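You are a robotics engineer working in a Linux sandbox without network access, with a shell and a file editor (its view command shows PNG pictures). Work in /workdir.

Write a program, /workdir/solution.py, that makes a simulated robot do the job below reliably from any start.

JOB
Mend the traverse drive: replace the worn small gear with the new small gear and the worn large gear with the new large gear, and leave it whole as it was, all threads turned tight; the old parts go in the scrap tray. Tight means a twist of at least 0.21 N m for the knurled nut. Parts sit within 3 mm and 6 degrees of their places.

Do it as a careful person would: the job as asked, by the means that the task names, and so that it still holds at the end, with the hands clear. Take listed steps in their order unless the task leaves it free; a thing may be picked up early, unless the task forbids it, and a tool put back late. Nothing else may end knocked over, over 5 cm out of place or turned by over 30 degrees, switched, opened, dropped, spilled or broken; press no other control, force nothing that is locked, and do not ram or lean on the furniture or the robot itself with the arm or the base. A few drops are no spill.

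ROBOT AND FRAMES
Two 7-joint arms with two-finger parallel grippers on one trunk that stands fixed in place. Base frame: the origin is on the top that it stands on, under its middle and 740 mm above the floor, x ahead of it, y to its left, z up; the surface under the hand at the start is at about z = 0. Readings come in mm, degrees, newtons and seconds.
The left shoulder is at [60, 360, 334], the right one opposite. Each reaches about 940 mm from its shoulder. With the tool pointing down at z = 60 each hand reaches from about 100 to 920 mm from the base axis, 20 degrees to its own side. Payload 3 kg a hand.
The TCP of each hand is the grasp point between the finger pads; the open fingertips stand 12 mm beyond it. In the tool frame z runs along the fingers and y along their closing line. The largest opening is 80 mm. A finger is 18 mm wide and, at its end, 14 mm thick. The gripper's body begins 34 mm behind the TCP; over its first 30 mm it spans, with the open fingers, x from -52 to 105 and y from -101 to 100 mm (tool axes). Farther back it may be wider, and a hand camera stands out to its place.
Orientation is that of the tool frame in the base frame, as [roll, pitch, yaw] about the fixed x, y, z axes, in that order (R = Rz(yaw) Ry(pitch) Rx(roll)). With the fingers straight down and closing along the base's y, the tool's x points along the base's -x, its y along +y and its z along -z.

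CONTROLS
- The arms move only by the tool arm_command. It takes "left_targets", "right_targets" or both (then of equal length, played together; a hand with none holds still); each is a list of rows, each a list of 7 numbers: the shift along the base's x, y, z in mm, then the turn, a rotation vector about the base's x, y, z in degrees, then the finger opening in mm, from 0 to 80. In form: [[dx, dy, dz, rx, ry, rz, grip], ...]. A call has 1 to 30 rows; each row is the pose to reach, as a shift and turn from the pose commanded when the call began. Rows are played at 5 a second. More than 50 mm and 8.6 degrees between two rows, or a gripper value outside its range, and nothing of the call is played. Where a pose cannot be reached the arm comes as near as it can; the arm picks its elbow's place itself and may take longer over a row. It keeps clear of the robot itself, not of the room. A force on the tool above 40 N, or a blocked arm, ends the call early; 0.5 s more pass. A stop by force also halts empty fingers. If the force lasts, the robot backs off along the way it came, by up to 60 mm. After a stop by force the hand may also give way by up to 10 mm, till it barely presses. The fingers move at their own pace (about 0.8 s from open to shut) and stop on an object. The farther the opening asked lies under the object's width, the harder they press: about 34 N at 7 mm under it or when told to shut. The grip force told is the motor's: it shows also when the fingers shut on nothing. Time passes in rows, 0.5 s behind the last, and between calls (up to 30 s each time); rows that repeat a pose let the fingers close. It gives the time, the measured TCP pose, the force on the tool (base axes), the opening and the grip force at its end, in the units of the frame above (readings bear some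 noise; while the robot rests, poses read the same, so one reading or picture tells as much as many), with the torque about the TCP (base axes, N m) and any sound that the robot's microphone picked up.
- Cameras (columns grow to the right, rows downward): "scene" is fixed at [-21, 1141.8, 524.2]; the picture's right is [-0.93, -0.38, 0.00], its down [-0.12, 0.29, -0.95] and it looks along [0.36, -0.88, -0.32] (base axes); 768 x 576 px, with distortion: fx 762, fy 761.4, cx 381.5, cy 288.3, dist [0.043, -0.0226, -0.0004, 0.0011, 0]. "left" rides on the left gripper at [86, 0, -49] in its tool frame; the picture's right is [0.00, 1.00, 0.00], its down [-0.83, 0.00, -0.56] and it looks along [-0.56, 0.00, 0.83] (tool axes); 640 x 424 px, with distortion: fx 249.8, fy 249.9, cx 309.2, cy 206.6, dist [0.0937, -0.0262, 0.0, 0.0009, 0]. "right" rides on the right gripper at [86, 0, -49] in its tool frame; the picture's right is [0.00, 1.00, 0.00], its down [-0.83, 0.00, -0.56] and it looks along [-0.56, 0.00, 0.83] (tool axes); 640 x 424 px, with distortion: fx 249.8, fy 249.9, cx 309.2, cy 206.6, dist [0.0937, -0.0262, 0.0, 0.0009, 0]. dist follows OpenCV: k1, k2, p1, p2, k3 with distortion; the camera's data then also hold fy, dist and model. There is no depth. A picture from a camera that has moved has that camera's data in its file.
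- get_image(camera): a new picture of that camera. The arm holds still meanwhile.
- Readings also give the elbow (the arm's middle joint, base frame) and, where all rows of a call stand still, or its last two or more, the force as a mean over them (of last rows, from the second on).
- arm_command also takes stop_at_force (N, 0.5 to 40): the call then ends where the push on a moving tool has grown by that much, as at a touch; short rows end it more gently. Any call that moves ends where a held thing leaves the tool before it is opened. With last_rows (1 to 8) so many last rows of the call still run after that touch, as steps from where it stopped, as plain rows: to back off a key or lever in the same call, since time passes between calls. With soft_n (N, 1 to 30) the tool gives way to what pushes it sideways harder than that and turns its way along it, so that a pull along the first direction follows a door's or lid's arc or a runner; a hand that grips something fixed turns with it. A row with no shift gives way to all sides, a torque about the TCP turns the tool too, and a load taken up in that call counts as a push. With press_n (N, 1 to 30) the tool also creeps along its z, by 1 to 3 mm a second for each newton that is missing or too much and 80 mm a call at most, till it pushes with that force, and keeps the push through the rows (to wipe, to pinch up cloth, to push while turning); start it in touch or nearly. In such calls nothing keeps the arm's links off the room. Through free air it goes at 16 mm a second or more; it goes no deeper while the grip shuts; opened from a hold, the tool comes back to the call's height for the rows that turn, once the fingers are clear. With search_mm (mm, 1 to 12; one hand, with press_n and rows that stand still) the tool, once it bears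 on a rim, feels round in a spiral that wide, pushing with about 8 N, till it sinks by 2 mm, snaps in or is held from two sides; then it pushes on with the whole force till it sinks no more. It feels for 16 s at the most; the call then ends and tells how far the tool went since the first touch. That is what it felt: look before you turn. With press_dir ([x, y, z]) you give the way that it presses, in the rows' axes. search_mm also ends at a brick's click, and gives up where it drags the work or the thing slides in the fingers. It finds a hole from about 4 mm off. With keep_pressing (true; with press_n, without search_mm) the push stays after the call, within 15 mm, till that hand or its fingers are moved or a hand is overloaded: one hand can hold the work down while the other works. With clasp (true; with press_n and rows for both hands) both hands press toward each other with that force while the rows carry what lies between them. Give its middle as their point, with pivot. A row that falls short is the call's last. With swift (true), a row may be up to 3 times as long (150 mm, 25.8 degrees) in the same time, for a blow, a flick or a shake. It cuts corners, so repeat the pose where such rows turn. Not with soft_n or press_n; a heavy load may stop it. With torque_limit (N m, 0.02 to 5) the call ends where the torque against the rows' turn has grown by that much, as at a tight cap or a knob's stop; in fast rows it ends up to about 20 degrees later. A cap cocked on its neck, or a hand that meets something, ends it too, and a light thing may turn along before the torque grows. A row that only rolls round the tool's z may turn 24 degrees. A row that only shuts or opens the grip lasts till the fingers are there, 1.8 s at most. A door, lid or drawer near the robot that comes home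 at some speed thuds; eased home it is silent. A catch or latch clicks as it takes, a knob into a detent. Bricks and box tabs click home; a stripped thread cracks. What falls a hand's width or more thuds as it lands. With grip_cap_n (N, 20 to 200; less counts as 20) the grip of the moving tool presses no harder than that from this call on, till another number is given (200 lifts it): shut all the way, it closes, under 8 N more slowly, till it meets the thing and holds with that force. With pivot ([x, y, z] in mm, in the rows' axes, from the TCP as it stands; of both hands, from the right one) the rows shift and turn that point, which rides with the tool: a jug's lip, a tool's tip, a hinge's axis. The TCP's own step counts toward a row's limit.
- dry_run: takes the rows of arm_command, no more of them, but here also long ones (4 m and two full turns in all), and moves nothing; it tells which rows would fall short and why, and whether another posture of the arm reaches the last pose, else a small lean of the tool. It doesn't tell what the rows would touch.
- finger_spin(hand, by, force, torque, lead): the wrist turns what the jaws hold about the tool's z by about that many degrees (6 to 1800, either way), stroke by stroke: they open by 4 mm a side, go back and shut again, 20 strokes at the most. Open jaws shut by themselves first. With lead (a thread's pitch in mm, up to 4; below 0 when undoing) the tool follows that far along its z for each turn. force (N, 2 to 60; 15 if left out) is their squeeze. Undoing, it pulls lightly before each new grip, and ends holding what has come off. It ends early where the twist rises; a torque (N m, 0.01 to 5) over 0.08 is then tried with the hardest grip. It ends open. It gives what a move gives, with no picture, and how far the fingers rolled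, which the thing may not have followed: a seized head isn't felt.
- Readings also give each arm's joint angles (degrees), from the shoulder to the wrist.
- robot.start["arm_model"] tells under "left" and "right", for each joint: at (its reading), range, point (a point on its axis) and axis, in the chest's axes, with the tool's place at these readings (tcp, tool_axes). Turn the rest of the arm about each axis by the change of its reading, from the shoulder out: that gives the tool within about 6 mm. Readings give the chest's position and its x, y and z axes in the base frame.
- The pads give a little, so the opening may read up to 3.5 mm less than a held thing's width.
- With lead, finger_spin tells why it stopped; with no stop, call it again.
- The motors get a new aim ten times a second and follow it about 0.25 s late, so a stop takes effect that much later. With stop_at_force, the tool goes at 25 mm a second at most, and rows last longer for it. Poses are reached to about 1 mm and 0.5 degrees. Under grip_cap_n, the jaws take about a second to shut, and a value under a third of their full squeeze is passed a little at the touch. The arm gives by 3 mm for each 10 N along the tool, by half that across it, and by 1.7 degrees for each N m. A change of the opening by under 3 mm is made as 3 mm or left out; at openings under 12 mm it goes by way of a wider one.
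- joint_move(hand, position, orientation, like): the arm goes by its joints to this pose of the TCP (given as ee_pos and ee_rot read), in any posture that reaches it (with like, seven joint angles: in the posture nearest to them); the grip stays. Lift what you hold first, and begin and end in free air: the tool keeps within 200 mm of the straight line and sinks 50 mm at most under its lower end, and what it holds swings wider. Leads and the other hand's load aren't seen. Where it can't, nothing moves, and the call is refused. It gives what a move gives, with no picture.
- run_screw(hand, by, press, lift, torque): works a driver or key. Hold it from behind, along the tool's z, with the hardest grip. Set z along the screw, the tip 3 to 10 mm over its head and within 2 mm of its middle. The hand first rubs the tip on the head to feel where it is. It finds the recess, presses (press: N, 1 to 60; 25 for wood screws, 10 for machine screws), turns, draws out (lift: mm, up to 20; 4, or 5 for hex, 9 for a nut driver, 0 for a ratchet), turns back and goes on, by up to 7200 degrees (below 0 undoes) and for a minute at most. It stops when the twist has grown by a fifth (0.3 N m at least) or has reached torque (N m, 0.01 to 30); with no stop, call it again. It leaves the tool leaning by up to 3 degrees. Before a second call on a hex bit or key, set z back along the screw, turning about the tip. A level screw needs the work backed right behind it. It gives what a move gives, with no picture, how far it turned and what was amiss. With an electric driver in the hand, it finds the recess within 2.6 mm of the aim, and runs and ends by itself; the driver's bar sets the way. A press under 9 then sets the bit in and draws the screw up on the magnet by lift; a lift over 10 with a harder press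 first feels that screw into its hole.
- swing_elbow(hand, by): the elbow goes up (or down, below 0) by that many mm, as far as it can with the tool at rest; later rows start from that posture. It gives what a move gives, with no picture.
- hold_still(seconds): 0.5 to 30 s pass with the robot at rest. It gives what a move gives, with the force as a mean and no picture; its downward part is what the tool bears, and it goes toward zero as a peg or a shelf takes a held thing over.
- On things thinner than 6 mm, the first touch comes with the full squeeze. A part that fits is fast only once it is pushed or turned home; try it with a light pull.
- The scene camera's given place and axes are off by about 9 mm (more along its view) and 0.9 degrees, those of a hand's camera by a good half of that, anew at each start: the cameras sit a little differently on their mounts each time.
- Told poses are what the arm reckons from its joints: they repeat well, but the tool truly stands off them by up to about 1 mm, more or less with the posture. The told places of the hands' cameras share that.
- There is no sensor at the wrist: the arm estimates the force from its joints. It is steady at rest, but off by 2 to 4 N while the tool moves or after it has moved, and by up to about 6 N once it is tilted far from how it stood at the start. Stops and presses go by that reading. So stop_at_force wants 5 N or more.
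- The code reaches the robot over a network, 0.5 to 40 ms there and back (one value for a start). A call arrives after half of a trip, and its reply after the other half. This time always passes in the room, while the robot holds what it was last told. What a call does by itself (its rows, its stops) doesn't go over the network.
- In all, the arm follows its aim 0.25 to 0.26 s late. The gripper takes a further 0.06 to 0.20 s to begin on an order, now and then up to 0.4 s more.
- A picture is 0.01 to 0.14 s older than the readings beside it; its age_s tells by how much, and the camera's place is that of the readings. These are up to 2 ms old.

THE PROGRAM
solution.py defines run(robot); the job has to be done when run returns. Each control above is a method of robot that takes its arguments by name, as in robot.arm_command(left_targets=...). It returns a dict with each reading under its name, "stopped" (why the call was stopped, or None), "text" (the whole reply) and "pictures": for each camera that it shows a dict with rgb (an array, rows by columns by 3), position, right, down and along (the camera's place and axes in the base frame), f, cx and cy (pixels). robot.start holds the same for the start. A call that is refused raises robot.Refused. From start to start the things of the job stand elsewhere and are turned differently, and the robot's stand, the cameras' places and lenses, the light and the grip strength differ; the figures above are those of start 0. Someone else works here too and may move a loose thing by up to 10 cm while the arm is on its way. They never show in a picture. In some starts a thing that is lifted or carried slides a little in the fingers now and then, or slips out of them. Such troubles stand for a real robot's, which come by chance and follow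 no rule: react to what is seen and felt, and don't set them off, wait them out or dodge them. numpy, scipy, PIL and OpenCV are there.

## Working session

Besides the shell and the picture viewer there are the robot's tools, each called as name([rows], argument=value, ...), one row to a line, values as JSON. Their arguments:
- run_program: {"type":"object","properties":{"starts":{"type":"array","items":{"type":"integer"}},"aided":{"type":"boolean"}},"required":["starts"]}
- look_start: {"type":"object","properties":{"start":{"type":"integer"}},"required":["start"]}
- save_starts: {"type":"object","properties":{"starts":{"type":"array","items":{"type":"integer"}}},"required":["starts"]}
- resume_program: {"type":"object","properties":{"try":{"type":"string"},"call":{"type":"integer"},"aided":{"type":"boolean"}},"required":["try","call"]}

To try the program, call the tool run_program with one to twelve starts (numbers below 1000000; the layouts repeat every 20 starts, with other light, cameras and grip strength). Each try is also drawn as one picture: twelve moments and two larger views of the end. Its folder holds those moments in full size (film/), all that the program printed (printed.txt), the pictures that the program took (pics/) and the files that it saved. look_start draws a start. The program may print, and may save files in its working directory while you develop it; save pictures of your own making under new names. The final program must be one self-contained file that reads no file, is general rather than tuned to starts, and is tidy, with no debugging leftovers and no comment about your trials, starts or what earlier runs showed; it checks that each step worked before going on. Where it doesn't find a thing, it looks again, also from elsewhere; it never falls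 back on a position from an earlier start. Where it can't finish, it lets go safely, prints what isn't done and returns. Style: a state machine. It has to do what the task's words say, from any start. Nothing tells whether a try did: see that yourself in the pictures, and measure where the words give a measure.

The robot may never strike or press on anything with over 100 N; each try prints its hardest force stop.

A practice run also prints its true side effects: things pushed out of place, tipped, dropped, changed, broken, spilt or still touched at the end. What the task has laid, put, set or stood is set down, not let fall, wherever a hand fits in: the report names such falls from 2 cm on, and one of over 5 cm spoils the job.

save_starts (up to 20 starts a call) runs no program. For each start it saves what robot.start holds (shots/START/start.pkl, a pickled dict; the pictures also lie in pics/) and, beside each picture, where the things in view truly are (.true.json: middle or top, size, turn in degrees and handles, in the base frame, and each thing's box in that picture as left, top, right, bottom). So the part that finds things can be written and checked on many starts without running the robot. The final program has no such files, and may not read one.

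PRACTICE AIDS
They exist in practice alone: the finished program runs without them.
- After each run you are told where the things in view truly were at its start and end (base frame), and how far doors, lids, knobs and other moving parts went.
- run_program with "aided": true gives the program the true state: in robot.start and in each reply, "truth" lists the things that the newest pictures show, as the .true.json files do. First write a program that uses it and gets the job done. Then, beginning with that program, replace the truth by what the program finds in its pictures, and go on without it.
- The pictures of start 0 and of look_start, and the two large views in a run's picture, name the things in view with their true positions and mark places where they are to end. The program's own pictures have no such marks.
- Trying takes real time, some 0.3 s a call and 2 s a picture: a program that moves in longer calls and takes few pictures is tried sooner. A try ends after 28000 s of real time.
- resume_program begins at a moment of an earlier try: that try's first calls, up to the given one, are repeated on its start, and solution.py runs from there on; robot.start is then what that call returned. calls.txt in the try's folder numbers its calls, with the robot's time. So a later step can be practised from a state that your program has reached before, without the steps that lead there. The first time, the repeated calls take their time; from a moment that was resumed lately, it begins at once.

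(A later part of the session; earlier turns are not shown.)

```bash
cd /workdir && sed -n 1,270p src/g_job.py
```

```text
# ---------------------------------------------------------------- the job

HOVER = 45.0  # from which a hand comes down on a part
TIGHT_TORQUE = 0.3  # N m
MOST_SETBACKS = 10  # for one step
GOALS = {Place.LOOSE: "taken off", Place.SCRAPPED: "in the scrap tray", Place.MOUNTED: "fitted"}

STATIONS = (  # for the overviews: x, y on the hand's own side, tilt; a later round looks from elsewhere
    {"left": ((380, 330, 30), (380, 60, 30), (430, 130, 0)), "right": ((380, 240, 30), (430, 180, 0))},
    {"left": ((470, 420, 30), (330, 120, 38), (480, 0, 15)), "right": ((470, 340, 25), (330, 60, 38))})


class State(Enum):
    SURVEY = auto()
    CALIBRATE = auto()
    CHOOSE = auto()
    UNSCREW = auto()
    PULL_OFF = auto()
    FIND = auto()
    PICK_UP = auto()
    PUT_ASIDE = auto()
    SCRAP = auto()
    SEAT = auto()
    START_NUT = auto()
    CHECK_SEAT = auto()
    TIGHTEN = auto()
    INSPECT = auto()
    RECOVER = auto()
    GIVE_UP = auto()
    DONE = auto()


class Mender:
    """The state machine. Each state is the method of its name, which gives the next state."""

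    def __init__(self, robot):
        self.robot, self.bench = robot, Bench()
        readings = dict(robot.hold_still(seconds=0.5))
        self.hands = [Hand(robot, side, readings) for side in ("left", "right")]
        self.hand = None  # the one at work; the other rests
        bench = self.bench
        self.steps = ([(part, Place.LOOSE) for part in (*bench.nuts, bench.bridge)]
                      + [(part, Place.SCRAPPED) for part in bench.worn]
                      + [(part, Place.MOUNTED) for part in (*bench.new, bench.bridge, *bench.nuts[::-1])])
        self.setbacks = self.surveys = self.inspections = 0
        self.overviews = []  # each with the hand that took it
        self.grasp, self.tried = None, []  # hand and heading: the latest, and those of this step that met a setback

    @property
    def part(self):
        return self.steps[0][0]

    def run(self):
        state = State.SURVEY
        while state is not State.DONE:
            try:
                state = self.enter(state if self.setbacks <= MOST_SETBACKS else State.GIVE_UP)
            except OutOfReach as trouble:
                state = self.set_back(trouble, State.PUT_ASIDE if self.hand and self.hand.part else State.RECOVER)
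            except (Setback, self.robot.Refused) as trouble:
                state = self.set_back(trouble, State.RECOVER)

    def enter(self, state):
        return getattr(self, state.name.lower())()

    def set_back(self, why, state):
        """Notes what holds the step up, and gives the state that deals with it."""
        print(f"Held up: {why}.")
        self.setbacks += 1
        self.tried += [self.grasp] if self.grasp else []
        self.grasp = None
        return state

    # Shared moves.

    def use(self, hand):
        """Brings a hand to work, after the other has gone to rest."""
        if hand is not self.hand:
            self.withdraw()
            self.hand = hand
            hand.go(hand.gate())
        return hand

    def withdraw(self):
        hand = self.hand
        if hand:
            if hand.pose.p[2] > 280 or not hand.travel(hand.gate(), self.bench):
                hand.go(hand.pose.at_height(HIGH_Z), hand.gate())
            hand.park()
            self.hand = None

    def reach(self, options, what, opening=None):
        """Goes to the best option that is in reach, and gives its key. An option is (cost, hand, poses, key).

        The hand goes to the first of the poses; the others have to be in reach from there.
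        """
        options = sorted(options, key=lambda option: option[0] + 0.7 * (option[1] is not self.hand))
        for hand in dict.fromkeys(option[1] for option in options):
            self.use(hand)
            if opening:
                hand.set_fingers(opening)
            failed = []
            for _, owner, poses, key in options:
                if owner is hand and len(failed) < 25 and not any(poses[-1].is_near(pose, 30, 20) for pose in failed):
                    if hand.travel(poses[0], self.bench, then=poses[1:]):
                        return key
                    failed.append(poses[-1])
        raise OutOfReach(f"no hand reaches {what}")

    def roomy(self, options, opening, but=None, loaded=False):
        """The easiest of the options whose poses are clear, with the cost of a tight fit added."""
        obstacles, kept = self.bench.obstacles(but), []
        for hand in self.hands:
            shape, own = hand.shape(opening, hand.hold if loaded else None), []
            for cost, owner, poses, key in sorted(options, key=lambda option: option[0]):
                if owner is hand and len(own) < 200:
                    gap = clearance(shape, poses[-1], obstacles)
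                    if gap > 0.5 and all(clearance(shape, pose, obstacles) > 0.5 for pose in poses[:-1]):
                        own.append((cost + 3 / gap, hand, poses, key))
            kept += own
        return kept

    def errand(self, hand):
        """How awkward it is for a hand to bring the part where it is to end."""
        ends = self.bench.tray_spots() if self.part in self.bench.worn else [hand.drive * self.part.seat]
        return min(hand.stretch(end.p) for end in ends)

    def blame(self, hand, heading):
        """The cost of trying again what has been tried."""
        return sum(0.5 + 1.5 * (abs(wrap(heading - before)) < 20) for used, before in self.tried if used is hand)

    def look_at(self, point, distance, best_tilt=10):
        options = []
        for hand, heading, tilt in itertools.product(self.hands, range(0, 360, 30), (10, 30, 50)):
            axes = pointing_down(heading, tilt)
            tool = Pose(point - axes @ (CAMERA_AT + distance * CAMERA_AXIS), axes)
            twist = abs(wrap(heading - heading_of(hand.pose.R)))
            options.append((hand.strain(tool) + abs(tilt - best_tilt) / 40 + twist / 300, hand, [tool], None))
        self.reach(self.roomy(options, 60), "a place to look from", opening=60)
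        return self.hand.look()

    def seat_in(self, view):
        """The pose of the part's seat, with the drive's place checked in a view from close by."""
        hand = self.hand
        drive, support = fit(self.bench.assembly(), hand.drive, [hand.past_load(view)], (0.4, 0.4, 0, 0, 0, 0.15))
        return (drive if support > 0.4 and apart(drive.p, hand.drive.p) < 2.5 else hand.drive) * self.part.seat

    def height_over(self, seat, view, guesses):
        """How far above its seat a view shows the part on its shaft or studs, or None."""
        shape = self.part.kind.shape
        pose, support = best_fit(shape, [seat.shifted(z * UP) for z in guesses], [view], (0.3, 0.3, 4, 0, 0, 0), 4.5)
        return pose.p[2] - seat.p[2] if support > 0.42 and coloured_share(shape, pose, view) > 0.5 else None

    def go_astray(self, near, why):
        self.part.place, self.part.pose = Place.ASTRAY, near
        raise Setback(f"the {self.part.name} {why}")

    def over_seat(self, hands, headings):
        """Brings an open hand over the part on the drive. Gives the heading."""
        part, options = self.part, []
        for hand in hands:
            errand = self.errand(hand)
            for heading in headings:
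                tool = grasp_pose(part.kind, hand.drive * part.seat, heading, 0)
                cost = hand.strain(tool) + errand + self.blame(hand, heading)
                options.append((cost, hand, [tool.shifted(HOVER * UP), tool], heading))
        heading = self.reach(self.roomy(options, part.kind.opening, but=part), f"the {part.name}", part.kind.opening)
        self.grasp = self.hand, heading
        return heading

    def come_down(self, grasp, way=UP):
        hand = self.hand
        hand.settle(grasp.shifted(way * ((hand.pose.p - grasp.p) @ way)))
        if hand.feel_to(grasp, 8) > 2.5:
            raise Setback(f"the fingers met something on the way down to the {self.part.name}")

    def over_nut(self, wound):
        """Brings the open hand over the nut on its stud, with the wrist wound that far from its middle.

        Gives the tool's pose on the nut, and how far the nut stands above its seat.
        """
        hand = min(self.hands, key=self.errand)
        middle = hand.heading_for((hand.drive * self.part.seat).p, WRIST_MIDDLE)
        heading = self.over_seat([hand], [middle + wound + more for more in (0, -25, 25)])
        view = hand.look()
        seat = self.seat_in(view)
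        height = self.height_over(seat, view, (0, 4, 8))
        if height is None:
            self.go_astray(seat, "is not on its stud")
        return grasp_pose(NUT, seat.shifted(max(height, 0) * UP), heading, 0), height

    def spin(self, grasp, **arguments):
        """Comes down round the nut and spins it. Gives why that stopped."""
        hand = self.hand
        self.come_down(grasp)
        self.part.place = Place.STARTED
        stopped = hand.call("finger_spin", hand=hand.side, **arguments)["stopped"] or ""
        hand.opening = min(hand.width, 80.0)
        return stopped

    def set_down(self, spots, place, is_free):
        """Puts the held part down at the best of the spots; is_free(spot, view) checks that from close by."""
        hand, part, kind = self.hand, self.part, self.part.kind
        hand.check_hold()
        options = []
        for spot in sorted(spots, key=lambda spot: self.spot_cost(spot, place))[:150]:
            cost = self.spot_cost(spot, place)
            for heading, lean in itertools.product(range(0, 360, 30) if kind.is_round else (0,),
                                                   (0, 15) if place is Place.SCRAPPED else (0,)):
                tool = hand.tool_for(spot, heading, lean)
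                twist = abs(wrap(heading_of(tool.R) - heading_of(hand.pose.R)))
                options.append((cost + hand.strain(tool) + twist / 200 + lean / 6, hand,
                                [tool.shifted(35 * UP), tool], (spot, heading, lean)))
        spot, heading, lean = self.reach(self.roomy(options, kind.opening, loaded=True), f"a place for the {part.name}")
        if not is_free(spot, hand.past_load(hand.check_hold())):
            raise Setback(f"the place for the {part.name} is not as it was")
        tool = hand.tool_for(spot, heading, lean)
        hand.settle(tool.at_height(hand.pose.p[2]))
        if hand.feel_to(tool.shifted(-4 * UP), 6) > 11:
            self.bench.taken_spots.append(spot(footprint(kind)))
            raise Setback(f"the {part.name} met something on the way down")
        hand.let_go(place)
        part.pose = Pose([*part.pose.p[:2], spot.p[2]], spot.R)
        hand.rise(HOVER)
        if coloured_share(kind.shape, part.pose, hand.look()) < 0.5:
            self.go_astray(part.pose, "is not where it was put")

    def spot_cost(self, spot, place):
        cost = self.hand.stretch(spot.p) / 2 + apart(spot.p, self.hand.pose.p) / 200
        if place is Place.LOOSE:
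            return cost + apart(spot.p, self.bench.drive.p) / 200 + min(max(h.stretch(spot.p) for h in self.hands), 3) / 3
        return cost + sum(max(75 - apart(spot.p, other.pose.p), 0) / 20 for other in self.bench.lying())

    def over_with_load(self, headings, turn_by=0):
        """Brings the held part just over the tips that it goes onto. Gives its seat and the tool's pose there."""
        hand, part = self.hand, self.part
        above = part.tip + 10 - part.seat.p[2]
        options = []
        for heading in headings:
            poses = [hand.tool_for((hand.drive * part.seat).shifted(z * UP), heading + twist)
                     for z, twist in ((above, 0), (above / 2, turn_by / 2), (0, turn_by))]
            options.append((hand.strain(poses[0]), hand, poses, heading))
        heading = self.reach(self.roomy(options, part.kind.opening), f"the seat of the {part.name}")
        seat = self.seat_in(hand.check_hold())
        home = hand.tool_for(seat, heading)
        hand.settle(home.shifted(above * UP))
        return seat, home

    # The states.

    def survey(self):
        """Looks the bench over from above."""
        if not self.surveys:
            for hand in self.hands:
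                hand.go(hand.pose.at_height(max(hand.pose.p[2], HIGH_Z)))
            for self.hand in sorted(self.hands, key=lambda hand: -hand.sign * hand.pose.p[1]):
                self.withdraw()
        stations, self.surveys = STATIONS[self.surveys % len(STATIONS)], self.surveys + 1
        overviews = []
        for hand in sorted(self.hands, key=lambda hand: hand is not self.hand):
            self.use(hand)
            if hand.pose.p[2] < 280 and not hand.travel(hand.gate(), self.bench):
                hand.go(hand.pose.at_height(HIGH_Z))
            for x, y, tilt in stations[hand.side]:
                hand.opening = 80.0
                hand.go(Pose([x, y * hand.sign, 305], pointing_down(180, tilt)))
                overviews.append((hand, hand.look()))
        self.overviews, self.bench.overviews = overviews, [view for _, view in overviews]
        self.bench.read_overviews()
        if not (self.bench.drive and self.bench.tray):
```

```bash
cd /workdir && sed -n 270,520p src/g_job.py; cat dev/hooks.py; cat dev/sum.sh; cat build.sh
```

```text
        if not (self.bench.drive and self.bench.tray):
            raise Setback("the drive or the tray is not in sight")
        return State.CHOOSE

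    def calibrate(self):
        """Finds from views round the drive how a hand's camera sits, and where that arm has the drive."""
        bench = self.bench
        hand = self.use(min((hand for hand in self.hands if not hand.drive), key=lambda hand: hand is not self.hand))
        views = []
        for wrist, along, z in ((55, 55, 135), (55, -55, 135), (-35, 0, 170), (-125, 0, 150)):
            axes = pointing_down(hand.heading_for(bench.drive.p, wrist), 10)
            if hand.travel(Pose(bench.drive([0, along, z + 5 * self.setbacks]) - 12 * axes[:, 0], axes), bench):
                views.append(hand.look())
        if len(views) < 3:
            raise Setback(f"the {hand.side} hand cannot look round the drive")
        mount, drive, quality = calibrate(bench.assembly(), bench.drive, views)
        if quality < 0.5:
            bench.drive = None
            raise Setback(f"the {hand.side} camera's views of the drive do not agree")
        hand.mount, hand.drive, bench.drive = mount, drive, drive
        for owner, view in self.overviews:
            view.place_camera(owner.mount)
        if all(hand.drive for hand in self.hands):
            bench.read_overviews()
            for gear in bench.new:
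                gear.pose = next(iter(bench.spot(gear, bench.overviews, 0.8)), None)
        return State.CHOOSE

    def choose(self):
        """Picks the state that brings the present step on."""
        if not (self.bench.drive and self.bench.tray):
            return State.PUT_ASIDE if self.hand and self.hand.part else State.SURVEY
        if not all(hand.drive for hand in self.hands):
            return State.CALIBRATE
        while self.steps and self.part.place is self.steps[0][1]:
            self.steps.pop(0)
            self.setbacks, self.grasp, self.tried = 0, None, []
        if not self.steps:
            return State.INSPECT
        part, goal = self.steps[0]
        if part.place is Place.ASTRAY and part.pose and apart(part.pose.p, (self.bench.drive * part.seat).p) < 8:
            return State.CHECK_SEAT
        if part.place in (Place.LOOSE, Place.ASTRAY):
            return State.FIND
        if part.place is Place.HELD:
            fitting = State.START_NUT if part.kind is NUT else State.SEAT
            return {Place.LOOSE: State.PUT_ASIDE, Place.SCRAPPED: State.SCRAP, Place.MOUNTED: fitting}[goal]
        if goal is Place.MOUNTED:
            return State.TIGHTEN
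        return State.UNSCREW if part.kind is NUT else State.PULL_OFF

    def unscrew(self):
        for _ in range(7):
            grasp, _ = self.over_nut(-90)
            if "come off" in self.spin(grasp, by=-1800, force=30, torque=1.0, lead=-THREAD_PITCH):
                self.hand.take(self.part, Pose(self.hand.pose(NUT.grip)))
                self.hand.rise(25)
                return State.CHOOSE
        raise Setback(f"the {self.part.name} does not come off")

    def pull_off(self):
        part = self.part
        heading = self.over_seat(self.hands, range(0, 360, 15) if part.kind.is_round else (0, 180))
        hand = self.hand
        seat = self.seat_in(hand.look())
        self.come_down(grasp_pose(part.kind, seat, heading, 0))
        hand.take(part, seat)
        hand.rise(part.tip + 12 - seat.p[2])
        return State.CHOOSE

    def find(self):
        """Looks closely where a loose part was last seen, then more widely."""
        part, bench = self.part, self.bench
        guess = part.pose or next(iter(bench.spot(part, bench.overviews, 0.6)), None)
        for distance in (180, 330, 180) if guess else ():
            point = guess(part.kind.grip) - 10 * UP
            seen = bench.spot(part, [self.look_at(point, distance)], 0.7)
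            if seen:
                guess = part.pose = min(seen, key=lambda pose: apart(pose.p, guess.p))
                if distance == 180 and apart(guess(part.kind.grip), point) < 60:
                    if part in bench.worn and bench.in_tray(guess):
                        part.place = Place.SCRAPPED
                        return State.CHOOSE
                    return State.PICK_UP
        part.pose = None
        return self.set_back(f"the {part.name} is not in sight", State.SURVEY)

    def pick_up(self):
        part, kind = self.part, self.part.kind
        errands, options = {hand: self.errand(hand) for hand in self.hands}, []
        for hand, heading, tilt in itertools.product(self.hands, range(0, 360, 15) if kind.is_round else (0, 180),
                                                     (0, 15, -15, 30, -30, 42, 52)):
            tool = grasp_pose(kind, part.pose, heading, tilt)
            cost = hand.strain(tool) + self.blame(hand, heading) + (3 + abs(tilt) / 12 if tilt else errands[hand])
            options.append((cost, hand, [tool.shifted(HOVER * part.pose.axis), tool], (heading, tilt)))
        heading, tilt = self.reach(self.roomy(options, kind.opening, but=part), f"the {part.name}", kind.opening)
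        hand = self.hand
        self.grasp = hand, heading
        flat = part.pose.tilt < 5
        seed = Pose(part.pose.p, yawed(part.pose.yaw)) if flat else part.pose
        lean = 0 if flat else 3
        pose, support = fit(kind.shape, seed, [hand.look()], (3, 3, 1.5, lean, lean, 0 if kind.is_round else 2), slide=9)
        if support < 0.55:
            raise Setback(f"the {part.name} is no longer where it was")
        if flat and abs(pose.p[2]) < 3:
            pose = pose.at_height(0.0)
        part.pose = pose
        self.come_down(grasp_pose(kind, pose, heading, tilt), pose.axis)
        hand.take(part, pose)
        hand.rise(30, pose.axis)
        hand.check_hold()
        if tilt and part not in self.bench.worn:
            return self.set_back(f"the {part.name} is held aslant and has to be taken anew", State.PUT_ASIDE)
        return State.CHOOSE

    def put_aside(self):
        def is_free(spot, view):
            points = spot(footprint(self.part.kind))
            pixels = view.project(points)
            bare = view.sample(view.mask("table"), pixels)[view.shows(pixels)]
            if len(bare) > 4 and bare.mean() < 0.85:
                self.bench.taken_spots.append(points)
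                return False
            return True

        self.set_down(self.bench.free_spots(self.part.kind), Place.LOOSE, is_free)
        return State.CHOOSE

    def scrap(self):
        def is_free(_, view):
            tray, support = fit(TRAY, self.bench.tray, [view], (8, 8, 0, 0, 0, 4), slide=12)
            moved = apart(tray.p, self.bench.tray.p) > 8
            self.bench.tray = tray if support > 0.25 else None
            return self.bench.tray and not moved

        self.set_down(self.bench.tray_spots(), Place.SCRAPPED, is_free)
        return State.CHOOSE

    def seat(self):
        """Slides a gear onto its shaft, or the bridge onto the studs."""
        hand, kind = self.hand, self.part.kind
        _, home = self.over_with_load(range(0, 360, 15) if kind.is_round else (0,))
        for allowed in (2, 2, 5, 5, 5):
            gap = hand.feel_to(hand.pose.at_height(home.p[2] - 2), 8) - 2
            if gap < allowed:
                hand.let_go(Place.ASTRAY)
                hand.rise(HOVER + 10)
                return State.CHECK_SEAT
            if kind.is_round and gap < 15:
                hand.twist((4, 8, 12, 8, 4, 0, -4, -8, -12, -8, -4, 0), press_n=4)
            else:
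                hand.play([hand.pose] * 2, press_n=10, search_mm=4)
        raise Setback(f"the {self.part.name} does not go home")

    def start_nut(self):
        """Sets a nut on its stud and gives it half a turn under a light push."""
        hand = self.hand
        middle = hand.heading_for((hand.drive * self.part.seat).p, WRIST_MIDDLE)
        seat, home = self.over_with_load([middle + 90 + more for more in (0, -20, 20)], turn_by=-180)

        def on_thread():
            hand.check_hold()
            return (hand.pose * hand.hold).p[2] - seat.p[2] < THREAD_LENGTH + 2.5

        hand.feel_to(home.shifted(4 * UP), 6)
        if not on_thread():
            hand.play([hand.pose] * 2, press_n=8, search_mm=3)
        if not on_thread():
            raise Setback(f"the {self.part.name} does not find its stud")
        hand.twist(np.arange(-7.5, -181, -7.5), press_n=5)
        hand.let_go(Place.STARTED)
        hand.rise(HOVER)
        return State.CHOOSE

    def check_seat(self):
        """Sees whether the part that a hand has just left, or lost, sits on the drive."""
        part, view = self.part, self.hand.look()
        seat = self.seat_in(view)
        height = self.height_over(seat, view, (0, 4, 8, 12))
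        if height is None:
            height = self.height_over(seat, self.look_at(seat(part.kind.grip), 150), (0, 4, 8, 12))
        if height is None:
            return self.set_back(f"the {part.name} is not on the drive", State.FIND)
        part.pose = seat.shifted(height * UP)
        if part.kind is not NUT and height > 2:
            return self.set_back(f"the {part.name} is not home", State.PICK_UP)
        part.place = Place.STARTED if part.kind is NUT else Place.MOUNTED
        return State.CHOOSE

    def tighten(self):
        """Spins the nut down till it stands the torque and is seen to be home."""
        stopped = ""
        for _ in range(7):
            grasp, height = self.over_nut(90)
            if "twist" in stopped and height < 1.5:
                self.part.place = Place.MOUNTED
                return State.CHOOSE
            stopped = self.spin(grasp, by=1080, force=20, torque=TIGHT_TORQUE, lead=THREAD_PITCH)
        raise Setback(f"the {self.part.name} does not get tight")

    def inspect(self):
        """Makes sure that the worn gears still lie in the tray."""
        self.inspections += 1
        if self.inspections > 3:
            print("Not confirmed: the worn gears in the tray.")
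            return State.GIVE_UP
        view = self.look_at(self.bench.tray.p, 220, best_tilt=30)
        for gear in self.bench.worn:
            if coloured_share(gear.kind.shape, gear.pose, view) < 0.4:
                gear.place = Place.ASTRAY
                self.steps.append((gear, Place.SCRAPPED))
        if self.steps:
            return State.CHOOSE
        self.withdraw()
        print("The drive is mended.")
        return State.DONE

    def recover(self):
        """Takes stock of what the hand holds, and backs it off."""
        hand = self.hand
        if hand:
            hand.call("hold_still", seconds=1.0)
            if hand.part and not hand.grips(hand.part.kind):
                hand.let_go(Place.ASTRAY)
                self.part.pose = Pose([*self.part.pose.p[:2], 0])
            if not hand.part and hand.width < NUT.width + 3:
                hand.set_fingers(hand.width + 16)
            if hand.pose.p[2] < CARRY_Z:
                hand.rise(CARRY_Z - hand.pose.p[2])
        return State.CHOOSE

    def give_up(self):
        """Puts down what is held, clears the hands away and tells what is left."""
        for move in (self.recover, self.put_aside, self.unload, self.withdraw):
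            if self.hand and (self.hand.part or move in (self.recover, self.withdraw)):
                with contextlib.suppress(Setback, self.robot.Refused):
                    move()
        for part, goal in self.steps:
            print(f"Not done: the {part.name} is not {GOALS[goal]}.")
        return State.DONE

    def unload(self):
        """Sets the held part on whatever is under it."""
        hand = self.hand
        hand.feel_to(hand.pose.at_height(10.0), 6)
        hand.let_go(Place.ASTRAY)
        hand.rise(HOVER)


def run(robot):
    Mender(robot).run()


# ---- dev hooks
import pickle as _pk, time as _time, traceback as _tb
_LOG=open('log.txt','w'); _N={'v':0,'c':0,'t':0.0,'truth':{}}
def _P(p): return None if p is None else f"({p.p[0]:.1f},{p.p[1]:.1f},{p.p[2]:.1f} h{heading_of(p.R) if p.R[2,2]<0 else p.yaw:.1f} t{min(p.tilt,180-p.tilt):.1f})"
def _log(*a): print(f"[{_N['t']:.0f} c{_N['c']}]",*a,file=_LOG,flush=True)
_print=print
def print(*a,**k):
    if 'file' in k: return _print(*a,**k)
    _log('PRINT',*a)
    _print(*a)
_call=Hand.call
def _c(self,control,**k):
    r=_call(self,control,**k); _N['c']+=1; _N['t']=r.get('time_s',_N['t']); _N['last']=r
    for t in r.get('truth') or []:
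        if 'centre' in t: _N['truth'][t['name']]=t
    ex=[l for l in r['text'].split('\n') if not l.startswith(('time_s','left_','right_','chest','left joints','right joints'))]
    s=self.side
    if control=='dry_run':
        if 'fall short' in r['text']: _log('  dry short',r['text'][:160].replace('\n',' | '))
    elif control!='get_image':
        o={a:b for a,b in k.items() if not a.endswith('targets') and a!='hand'}
        _log('  ',control[:6],s[0],len(k.get(s+'_targets',[])),o or '',_P(self.pose),'F',r.get(s+'_wrist_force'),'w',self.width,'q',[int(v) for v in self.readings[s+'_joint angles']],*ex)
    return r
Hand.call=_c
_look=Hand.look
def _l(self):
    v=_look(self); r=_N['last']; _N['v']+=1; v.no=_N['v']
    rec={k:x for k,x in self.readings.items() if k!='pictures'}; rec.update(pic=r['pictures'][self.side],hand=self.side,truth=r.get('truth'),mount=(self.mount.p,self.mount.R),state=_N.get('state'),hold=self.hold and (self.hold.p,self.hold.R),part=self.part and self.part.name)
    _pk.dump(rec,open(f"v{_N['v']:03d}.pkl",'wb')); _log('  view',_N['v']); return v
Hand.look=_l
_enter=Mender.enter
def _e(self,state):
    _N['state']=state.name
    if state.name!='CHOOSE': _log('STATE',state.name,self.steps[0][0].name if self.steps else '')
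    try: n=_enter(self,state)
    except (Setback,self.robot.Refused): raise
    except Exception: _log(_tb.format_exc()); raise
    if state.name in('SURVEY','CALIBRATE'):
        b=self.bench; _log('  bench',*map(_P,(b.drive,b.tray,b.board,b.leaflet,b.new[0].pose,b.new[1].pose)),[(h.mount.p.round(1).tolist(),_P(h.drive)) for h in self.hands])
    if state.name in('FIND','PUT_ASIDE','SCRAP') and self.steps: _log('  part',_P(self.part.pose))
    return n
Mender.enter=_e
_fit=fit
_best=best_fit
def best_fit(shape,seeds,views,spread,slide):
    _N['quiet']=1; r=_best(shape,seeds,views,spread,slide); _N['quiet']=0; pose=seeds[0]
    _log('  best v%s'%getattr(views[0],'no',''),_P(pose),'d',(r[0].p-pose.p).round(2).tolist(),'r',rotvec_of(r[0].R@pose.R.T).round(1).tolist(),'s %.2f'%r[1])
    return r
def fit(shape,pose,views,spread,**k):
    r=_fit(shape,pose,views,spread,**k)
    if spread[0]<10 and not _N.get('quiet'): _log('  fit v%s'%getattr(views[0],'no',''),len(shape.edges),_P(pose),'->',_P(r[0]),'d',(r[0].p-pose.p).round(2).tolist(),'r',rotvec_of(r[0].R@pose.R.T).round(1).tolist(),'s %.2f'%r[1])
    return r
_cal=calibrate
def calibrate(*a):
    r=_cal(*a); _log('  calib q %.2f'%r[2]); return r
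_sight=sightings
def sightings(kind,view):
    r=_sight(kind,view); _log('  sight v%s'%getattr(view,'no',''),[(_P(p),round(float(s),2)) for p,s in r[:3]]); return r
#!/bin/sh
# sum.sh RUN : per start, time, calls and printed lines
cd /workdir/runs
for d in $1_*; do echo "$d $(tail -1 $d/log.txt | cut -d']' -f1)] $(grep PRINT $d/log.txt | sed 's/PRINT //; s/Held up: //' | cut -c1-${2:-110} | tr '\n' ' ')"; grep -A12 Traceback $d/log.txt | tail -3; done
#!/bin/sh
cd /workdir
if [ "$1" = final ]; then cat src/*.py > solution.py; else cat src/*.py dev/hooks.py $1 > solution.py; fi
python -m py_compile solution.py && wc -l solution.py
```

```bash
cd /workdir && ./build.sh
```

```text
1639 solution.py
```

run_program(starts=[63,68,70,45,53,54,57,59,66,69,71,75], aided=true)

```text
start 63: the program ran to its end; ended at 903 s after 334 calls; force stops 0; side effects: none; picture: runs/018_start63/film.png
truly, at the start (base frame, mm): small gear middle [125.0, 217.0, 12.0], turned -50.0 degrees; large gear middle [256.0, 260.0, 12.0], turned 73.0 degrees; shaft bridge middle [220.0, 20.0, 57.0], turned -90.0 degrees; knurled nut middle [220.0, 114.0, 59.0], turned -90.0 degrees; knurled nut middle [220.0, -74.0, 59.0], turned -90.0 degrees; worn small gear middle [220.0, 32.0, 30.0], turned -90.0 degrees; worn large gear middle [220.0, -15.0, 30.0], turned -90.0 degrees; scrap tray top [270.0, -320.0, 4.0], turned -90.0 degrees; leaflet middle [489.0, -79.0, 133.0], turned -87.0 degrees; spares board middle [384.0, 283.0, 12.0], turned -53.0 degrees; scrap tray middle [270.0, -320.0, 18.0], turned -90.0 degrees
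truly, at the end (base frame, mm): brass pinion middle [220.0, 66.0, 30.0], turned -90.0 degrees; small gear middle [418.0, 167.0, 12.0], turned 128.0 degrees; large gear middle [256.0, 260.0, 12.0], turned 73.0 degrees; shaft bridge middle [340.0, 40.0, 13.0], turned 90.0 degrees; knurled nut middle [500.0, 240.0, 8.0], turned 130.0 degrees; knurled nut middle [301.0, -139.0, 8.0], turned 50.0 degrees; worn small gear middle [309.0, -289.0, 16.0], turned -73.0 degrees; worn large gear middle [310.0, -353.0, 16.0], turned -8.0 degrees; scrap tray top [270.0, -320.0, 4.0], turned -90.0 degrees
Held up: the new small gear is held aslant and has to be taken anew.
Held up: the new small gear is no longer where it was.
Held up: no hand reaches the new small gear.
Held up: no hand reaches the new small gear.
Held up: no hand reaches the new small gear.
Held up: no hand reaches the new small gear.
Held up: no hand reaches the new small gear.
Held up: no hand reaches the new small gear.
Held up: no hand reaches the new small gear.
Held up: no hand reaches the new small gear.
Held up: no hand reaches the new small gear.
Not done: the new small gear is not fitted.
Not done: the new large gear is not fitted.
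Not done: the bridge is not fitted.
Not done: the nut at the pinion's end is not fitted.
Not done: the nut at the far end is not fitted.

start 68: the program ran to its end; ended at 1211 s after 550 calls; force stops 0; side effects: none; picture: runs/018_start68/film.png
truly, at the start (base frame, mm): brass pinion middle [220.0, -34.0, 30.0], turned -90.0 degrees; small gear middle [141.0, 177.0, 12.0], turned -33.0 degrees; shaft bridge middle [220.0, -80.0, 57.0], turned -90.0 degrees; knurled nut middle [220.0, 14.0, 59.0], turned -90.0 degrees; knurled nut middle [220.0, -174.0, 59.0], turned -90.0 degrees; worn small gear middle [220.0, -68.0, 30.0], turned -90.0 degrees; worn large gear middle [220.0, -115.0, 30.0], turned -90.0 degrees; leaflet middle [515.0, -67.0, 133.0], turned -89.0 degrees; scrap tray middle [270.0, -420.0, 18.0], turned -90.0 degrees
truly, at the end (base frame, mm): brass pinion middle [220.0, -34.0, 30.0], turned -90.0 degrees; small gear middle [195.0, 89.0, 15.0], turned 63.0 degrees; shaft bridge middle [439.0, 280.0, 13.0], turned -90.0 degrees; knurled nut middle [321.0, 1.0, 8.0], turned -34.0 degrees; knurled nut middle [320.0, -100.0, 8.0], turned -61.0 degrees; worn small gear middle [328.0, -408.0, 16.0], turned -162.0 degrees; worn large gear middle [301.0, -453.0, 16.0], turned -157.0 degrees; scrap tray top [270.0, -420.0, 4.0], turned -90.0 degrees; scrap tray middle [270.0, -420.0, 18.0], turned -90.0 degrees
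Held up: the bridge slipped out of the fingers.
Held up: the bridge is not home.
Held up: the right arm fell short.
Held up: the new small gear slipped out of the fingers.
Held up: the new small gear is not in sight.
Held up: the new small gear is not in sight.
Held up: the new small gear is not in sight.
Held up: the new small gear is not in sight.
Held up: the new small gear is not in sight.
Held up: the new small gear is not in sight.
Held up: the new small gear is not in sight.
Held up: the new small gear is not in sight.
Held up: the new small gear is not in sight.
Not done: the new small gear is not fitted.
Not done: the new large gear is not fitted.
Not done: the bridge is not fitted.
Not done: the nut at the pinion's end is not fitted.
Not done: the nut at the far end is not fitted.

start 70: the program ran to its end; ended at 1276 s after 437 calls; force stops 0; side effects: none; picture: runs/018_start70/film.png
truly, at the start (base frame, mm): small gear middle [350.0, 158.0, 12.0], turned -54.0 degrees; large gear middle [123.0, 46.0, 12.0], turned 45.0 degrees; shaft bridge middle [220.0, 20.0, 57.0], turned -90.0 degrees; knurled nut middle [220.0, 114.0, 59.0], turned -90.0 degrees; knurled nut middle [220.0, -74.0, 59.0], turned -90.0 degrees; worn small gear middle [220.0, 32.0, 30.0], turned -90.0 degrees; worn large gear middle [220.0, -15.0, 30.0], turned -90.0 degrees; scrap tray top [270.0, -320.0, 4.0], turned -90.0 degrees; leaflet middle [584.0, -24.0, 133.0], turned -86.0 degrees; scrap tray middle [270.0, -320.0, 18.0], turned -90.0 degrees
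truly, at the end (base frame, mm): brass pinion middle [220.0, 66.0, 30.0], turned -84.0 degrees; small gear middle [220.0, 32.0, 30.0], turned -24.0 degrees; large gear middle [220.0, -14.0, 30.0], turned -29.0 degrees; shaft bridge middle [220.0, 20.0, 57.0], turned -90.0 degrees; knurled nut middle [220.0, 114.0, 60.0], turned 0.0 degrees; knurled nut middle [220.0, -74.0, 59.0], turned -175.0 degrees; worn small gear middle [310.0, -288.0, 16.0], turned -101.0 degrees; worn large gear middle [309.0, -352.0, 16.0], turned -2.0 degrees; scrap tray top [270.0, -320.0, 4.0], turned -90.0 degrees
Held up: the bridge is no longer where it was.
The drive is mended.

start 45: the program ran to its end; ended at 1332 s after 431 calls; force stops 0; side effects: none; picture: runs/018_start45/film.png
truly, at the start (base frame, mm): small gear middle [261.0, 174.0, 12.0], turned -137.0 degrees; large gear middle [272.0, 287.0, 24.0], turned 81.0 degrees; shaft bridge middle [220.0, 20.0, 57.0], turned -90.0 degrees; knurled nut middle [220.0, 114.0, 59.0], turned -90.0 degrees; knurled nut middle [220.0, -74.0, 59.0], turned -90.0 degrees; worn small gear middle [220.0, 32.0, 30.0], turned -90.0 degrees; worn large gear middle [220.0, -15.0, 30.0], turned -90.0 degrees; scrap tray top [270.0, -320.0, 4.0], turned -90.0 degrees; leaflet middle [504.0, 36.0, 133.0], turned -82.0 degrees; spares board middle [252.0, 334.0, 12.0], turned -102.0 degrees
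truly, at the end (base frame, mm): brass pinion middle [220.0, 66.0, 30.0], turned -92.0 degrees; small gear middle [220.0, 32.0, 30.0], turned 56.0 degrees; large gear middle [220.0, -14.0, 30.0], turned 7.0 degrees; shaft bridge middle [220.0, 21.0, 57.0], turned -90.0 degrees; knurled nut middle [220.0, 114.0, 60.0], turned -95.0 degrees; knurled nut middle [220.0, -74.0, 59.0], turned -145.0 degrees; worn small gear middle [309.0, -288.0, 16.0], turned -104.0 degrees; worn large gear middle [309.0, -352.0, 16.0], turned -1.0 degrees; scrap tray top [270.0, -320.0, 4.0], turned -90.0 degrees
The drive is mended.

start 53: the program ran to its end; ended at 1310 s after 431 calls; force stops 0; side effects: none; picture: runs/018_start53/film.png
truly, at the start (base frame, mm): brass pinion middle [270.0, 16.0, 30.0], turned -90.0 degrees; small gear middle [347.0, 96.0, 12.0], turned -44.0 degrees; large gear middle [436.0, 132.0, 12.0], turned -132.0 degrees; shaft bridge middle [270.0, -30.0, 57.0], turned -90.0 degrees; knurled nut middle [270.0, 64.0, 59.0], turned -90.0 degrees; knurled nut middle [270.0, -124.0, 59.0], turned -90.0 degrees; worn small gear middle [270.0, -18.0, 30.0], turned -90.0 degrees; worn large gear middle [270.0, -65.0, 30.0], turned -90.0 degrees; scrap tray top [320.0, -370.0, 4.0], turned -90.0 degrees; leaflet middle [538.0, -187.0, 133.0], turned -87.0 degrees; spares board middle [320.0, 250.0, 12.0], turned -90.0 degrees; scrap tray middle [320.0, -370.0, 18.0], turned -90.0 degrees
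truly, at the end (base frame, mm): brass pinion middle [270.0, 16.0, 30.0], turned -76.0 degrees; small gear middle [270.0, -18.0, 30.0], turned 172.0 degrees; large gear middle [270.0, -65.0, 30.0], turned -112.0 degrees; shaft bridge middle [270.0, -30.0, 57.0], turned -91.0 degrees; knurled nut middle [270.0, 64.0, 60.0], turned -41.0 degrees; knurled nut middle [270.0, -124.0, 59.0], turned 23.0 degrees; worn small gear middle [372.0, -354.0, 16.0], turned -150.0 degrees; worn large gear middle [346.0, -402.0, 16.0], turned -75.0 degrees; scrap tray top [320.0, -370.0, 4.0], turned -90.0 degrees
The drive is mended.

start 54: the program ran to its end; ended at 1280 s after 443 calls; force stops 0; side effects: none; picture: runs/018_start54/film.png
truly, at the start (base frame, mm): brass pinion middle [320.0, 66.0, 30.0], turned -90.0 degrees; small gear middle [477.0, 194.0, 12.0], turned 111.0 degrees; large gear middle [378.0, 184.0, 12.0], turned 40.0 degrees; shaft bridge middle [320.0, 20.0, 57.0], turned -90.0 degrees; knurled nut middle [320.0, 114.0, 59.0], turned -90.0 degrees; knurled nut middle [320.0, -74.0, 59.0], turned -90.0 degrees; worn small gear middle [320.0, 32.0, 30.0], turned -90.0 degrees; worn large gear middle [320.0, -15.0, 30.0], turned -90.0 degrees; scrap tray top [370.0, -320.0, 4.0], turned -90.0 degrees; spares board middle [370.0, 300.0, 12.0], turned -90.0 degrees; leaflet middle [624.0, 25.0, 133.0], turned -91.0 degrees; scrap tray middle [370.0, -320.0, 18.0], turned -90.0 degrees
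truly, at the end (base frame, mm): brass pinion middle [320.0, 66.0, 30.0], turned -74.0 degrees; small gear middle [320.0, 32.0, 30.0], turned 171.0 degrees; large gear middle [320.0, -15.0, 30.0], turned -96.0 degrees; shaft bridge middle [320.0, 20.0, 57.0], turned -90.0 degrees; knurled nut middle [320.0, 114.0, 60.0], turned 125.0 degrees; knurled nut middle [320.0, -74.0, 60.0], turned 103.0 degrees; worn small gear middle [409.0, -289.0, 16.0], turned -90.0 degrees; worn large gear middle [409.0, -352.0, 16.0], turned -84.0 degrees; scrap tray top [370.0, -320.0, 4.0], turned -90.0 degrees
Held up: the nut at the pinion's end slipped out of the fingers.
The drive is mended.

start 57: the program ran to its end; ended at 1236 s after 423 calls; force stops 0; side effects: none; picture: runs/018_start57/film.png
truly, at the start (base frame, mm): small gear middle [186.0, 19.0, 12.0], turned 157.0 degrees; large gear middle [176.0, 181.0, 12.0], turned -92.0 degrees; shaft bridge middle [270.0, -80.0, 57.0], turned -90.0 degrees; knurled nut middle [270.0, 14.0, 59.0], turned -90.0 degrees; knurled nut middle [270.0, -174.0, 59.0], turned -90.0 degrees; worn small gear middle [270.0, -68.0, 30.0], turned -90.0 degrees; worn large gear middle [270.0, -114.0, 30.0], turned -90.0 degrees; scrap tray top [320.0, -420.0, 4.0], turned -90.0 degrees; leaflet middle [640.0, 37.0, 133.0], turned -83.0 degrees; scrap tray middle [320.0, -420.0, 18.0], turned -90.0 degrees; spares board middle [320.0, 200.0, 12.0], turned -90.0 degrees
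truly, at the end (base frame, mm): brass pinion middle [270.0, -34.0, 30.0], turned -97.0 degrees; small gear middle [270.0, -68.0, 30.0], turned -85.0 degrees; large gear middle [270.0, -114.0, 30.0], turned -92.0 degrees; shaft bridge middle [270.0, -80.0, 57.0], turned -90.0 degrees; knurled nut middle [270.0, 14.0, 60.0], turned -43.0 degrees; knurled nut middle [270.0, -174.0, 60.0], turned 94.0 degrees; worn small gear middle [374.0, -436.0, 16.0], turned -150.0 degrees; worn large gear middle [347.0, -388.0, 16.0], turned -90.0 degrees; scrap tray top [320.0, -420.0, 4.0], turned -90.0 degrees; scrap tray middle [320.0, -420.0, 18.0], turned -90.0 degrees
Held up: the right arm fell short.
The drive is mended.

start 59: the program ran to its end; ended at 1235 s after 420 calls; force stops 0; side effects: none; picture: runs/018_start59/film.png
truly, at the start (base frame, mm): brass pinion middle [320.0, 16.0, 30.0], turned -90.0 degrees; small gear middle [248.0, 86.0, 12.0], turned -125.0 degrees; large gear middle [347.0, 333.0, 24.0], turned -71.0 degrees; shaft bridge middle [320.0, -30.0, 57.0], turned -90.0 degrees; knurled nut middle [320.0, 64.0, 59.0], turned -90.0 degrees; knurled nut middle [320.0, -124.0, 59.0], turned -90.0 degrees; worn small gear middle [320.0, -18.0, 30.0], turned -90.0 degrees; worn large gear middle [320.0, -65.0, 30.0], turned -90.0 degrees; spares board middle [331.0, 298.0, 12.0], turned -89.0 degrees; leaflet middle [694.0, -101.0, 133.0], turned -89.0 degrees; scrap tray middle [370.0, -370.0, 18.0], turned -90.0 degrees
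truly, at the end (base frame, mm): brass pinion middle [320.0, 16.0, 30.0], turned -111.0 degrees; small gear middle [320.0, -18.0, 30.0], turned -6.0 degrees; large gear middle [320.0, -64.0, 30.0], turned -28.0 degrees; shaft bridge middle [320.0, -30.0, 57.0], turned -90.0 degrees; knurled nut middle [320.0, 64.0, 60.0], turned -44.0 degrees; knurled nut middle [320.0, -124.0, 59.0], turned -31.0 degrees; worn small gear middle [423.0, -354.0, 16.0], turned -51.0 degrees; worn large gear middle [396.0, -403.0, 16.0], turned -121.0 degrees; scrap tray top [370.0, -370.0, 4.0], turned -90.0 degrees
The drive is mended.

start 66: the program ran to its end; ended at 1226 s after 535 calls; force stops 0; side effects: none; picture: runs/018_start66/film.png
truly, at the start (base frame, mm): brass pinion middle [320.0, 16.0, 30.0], turned -90.0 degrees; small gear middle [234.0, 256.0, 12.0], turned -49.0 degrees; large gear middle [462.0, 76.0, 12.0], turned 170.0 degrees; shaft bridge middle [320.0, -30.0, 57.0], turned -90.0 degrees; knurled nut middle [320.0, 64.0, 59.0], turned -90.0 degrees; knurled nut middle [320.0, -124.0, 59.0], turned -90.0 degrees; worn small gear middle [320.0, -18.0, 30.0], turned -90.0 degrees; worn large gear middle [320.0, -65.0, 30.0], turned -90.0 degrees; leaflet middle [637.0, -76.0, 133.0], turned -93.0 degrees; spares board middle [370.0, 250.0, 12.0], turned -90.0 degrees; scrap tray middle [370.0, -370.0, 18.0], turned -90.0 degrees
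truly, at the end (base frame, mm): brass pinion middle [320.0, 16.0, 30.0], turned -110.0 degrees; small gear middle [320.0, -18.0, 30.0], turned -115.0 degrees; large gear middle [320.0, -64.0, 30.0], turned -69.0 degrees; shaft bridge middle [320.0, -30.0, 57.0], turned -90.0 degrees; knurled nut middle [320.0, -124.0, 59.0], turned 86.0 degrees; worn small gear middle [423.0, -354.0, 16.0], turned -46.0 degrees; worn large gear middle [396.0, -402.0, 16.0], turned -122.0 degrees; scrap tray top [370.0, -370.0, 4.0], turned -90.0 degrees
Held up: the new small gear is held aslant and has to be taken anew.
The drive is mended.

start 69: the program ran to its end; ended at 738 s after 273 calls; force stops 0; side effects: none; picture: runs/018_start69/film.png
truly, at the start (base frame, mm): brass pinion middle [320.0, 116.0, 30.0], turned -90.0 degrees; small gear middle [190.0, 388.0, 12.0], turned -120.0 degrees; large gear middle [405.0, 191.0, 12.0], turned 147.0 degrees; shaft bridge middle [320.0, 70.0, 57.0], turned -90.0 degrees; knurled nut middle [320.0, 164.0, 59.0], turned -90.0 degrees; knurled nut middle [320.0, -24.0, 59.0], turned -90.0 degrees; worn small gear middle [320.0, 82.0, 30.0], turned -90.0 degrees; worn large gear middle [320.0, 35.0, 30.0], turned -90.0 degrees; scrap tray top [370.0, -270.0, 4.0], turned -90.0 degrees; leaflet middle [615.0, 83.0, 133.0], turned -78.0 degrees; spares board middle [261.0, 322.0, 12.0], turned -84.0 degrees; scrap tray middle [370.0, -270.0, 18.0], turned -90.0 degrees
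truly, at the end (base frame, mm): brass pinion middle [320.0, 116.0, 30.0], turned -90.0 degrees; small gear middle [190.0, 388.0, 12.0], turned -120.0 degrees; large gear middle [405.0, 191.0, 12.0], turned 147.0 degrees; shaft bridge middle [200.0, 21.0, 13.0], turned -90.0 degrees; knurled nut middle [460.0, 101.0, 8.0], turned 150.0 degrees; knurled nut middle [421.0, 20.0, 8.0], turned 130.0 degrees; worn small gear middle [410.0, -238.0, 16.0], turned -90.0 degrees; worn large gear middle [410.0, -301.0, 16.0], turned -121.0 degrees; scrap tray top [370.0, -270.0, 4.0], turned -90.0 degrees; spares board middle [261.0, 322.0, 12.0], turned -84.0 degrees
Held up: the left arm fell short.
Held up: the left arm fell short.
Held up: the left arm fell short.
Held up: the left arm fell short.
Held up: the left arm fell short.
Held up: the left arm fell short.
Held up: the left arm fell short.
Held up: the left arm fell short.
Held up: the left arm fell short.
Held up: the left arm fell short.
Held up: the left arm fell short.
Not done: the new small gear is not fitted.
Not done: the new large gear is not fitted.
Not done: the bridge is not fitted.
Not done: the nut at the pinion's end is not fitted.
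Not done: the nut at the far end is not fitted.

start 71: the program ran to its end; ended at 1320 s after 488 calls; force stops 0; side effects: none; picture: runs/018_start71/film.png
truly, at the start (base frame, mm): brass pinion middle [270.0, 66.0, 30.0], turned -90.0 degrees; large gear middle [421.0, 210.0, 12.0], turned 81.0 degrees; shaft bridge middle [270.0, 20.0, 57.0], turned -90.0 degrees; knurled nut middle [270.0, 114.0, 59.0], turned -90.0 degrees; knurled nut middle [270.0, -74.0, 59.0], turned -90.0 degrees; worn small gear middle [270.0, 32.0, 30.0], turned -90.0 degrees; worn large gear middle [270.0, -14.0, 30.0], turned -90.0 degrees; scrap tray top [320.0, -320.0, 4.0], turned -90.0 degrees; leaflet middle [597.0, -126.0, 133.0], turned -73.0 degrees; scrap tray middle [320.0, -320.0, 18.0], turned -90.0 degrees; spares board middle [234.0, 334.0, 12.0], turned -73.0 degrees
truly, at the end (base frame, mm): brass pinion middle [270.0, 66.0, 30.0], turned -96.0 degrees; small gear middle [270.0, 32.0, 30.0], turned -179.0 degrees; large gear middle [270.0, -14.0, 30.0], turned 22.0 degrees; shaft bridge middle [270.0, 21.0, 57.0], turned -90.0 degrees; knurled nut middle [270.0, 114.0, 60.0], turned -109.0 degrees; knurled nut middle [270.0, -74.0, 59.0], turned 36.0 degrees; worn small gear middle [332.0, -288.0, 16.0], turned -68.0 degrees; worn large gear middle [371.0, -336.0, 16.0], turned -83.0 degrees; scrap tray top [320.0, -320.0, 4.0], turned -90.0 degrees
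Held up: the new small gear is held aslant and has to be taken anew.
Held up: the fingers missed the bridge.
The drive is mended.

start 75: the program ran to its end; ended at 1238 s after 444 calls; force stops 0; side effects: none; picture: runs/018_start75/film.png
truly, at the start (base frame, mm): small gear middle [256.0, 316.0, 24.0], turned 121.0 degrees; large gear middle [178.0, 121.0, 12.0], turned 42.0 degrees; shaft bridge middle [270.0, 20.0, 57.0], turned -90.0 degrees; knurled nut middle [270.0, 114.0, 59.0], turned -90.0 degrees; knurled nut middle [270.0, -74.0, 59.0], turned -90.0 degrees; worn small gear middle [270.0, 32.0, 30.0], turned -90.0 degrees; worn large gear middle [270.0, -15.0, 30.0], turned -90.0 degrees; scrap tray top [320.0, -320.0, 4.0], turned -90.0 degrees; leaflet middle [662.0, 71.0, 133.0], turned -92.0 degrees; scrap tray middle [320.0, -320.0, 18.0], turned -90.0 degrees; spares board middle [304.0, 287.0, 12.0], turned -69.0 degrees
truly, at the end (base frame, mm): brass pinion middle [270.0, 66.0, 30.0], turned -89.0 degrees; small gear middle [270.0, 32.0, 30.0], turned -3.0 degrees; large gear middle [270.0, -15.0, 30.0], turned 81.0 degrees; shaft bridge middle [271.0, 20.0, 57.0], turned -90.0 degrees; knurled nut middle [270.0, 114.0, 60.0], turned -30.0 degrees; knurled nut middle [270.0, -74.0, 59.0], turned 30.0 degrees; worn small gear middle [321.0, -287.0, 16.0], turned -97.0 degrees; worn large gear middle [372.0, -304.0, 16.0], turned -89.0 degrees; scrap tray top [320.0, -320.0, 4.0], turned -90.0 degrees
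Held up: the new small gear is held aslant and has to be taken anew.
The drive is mended.
```

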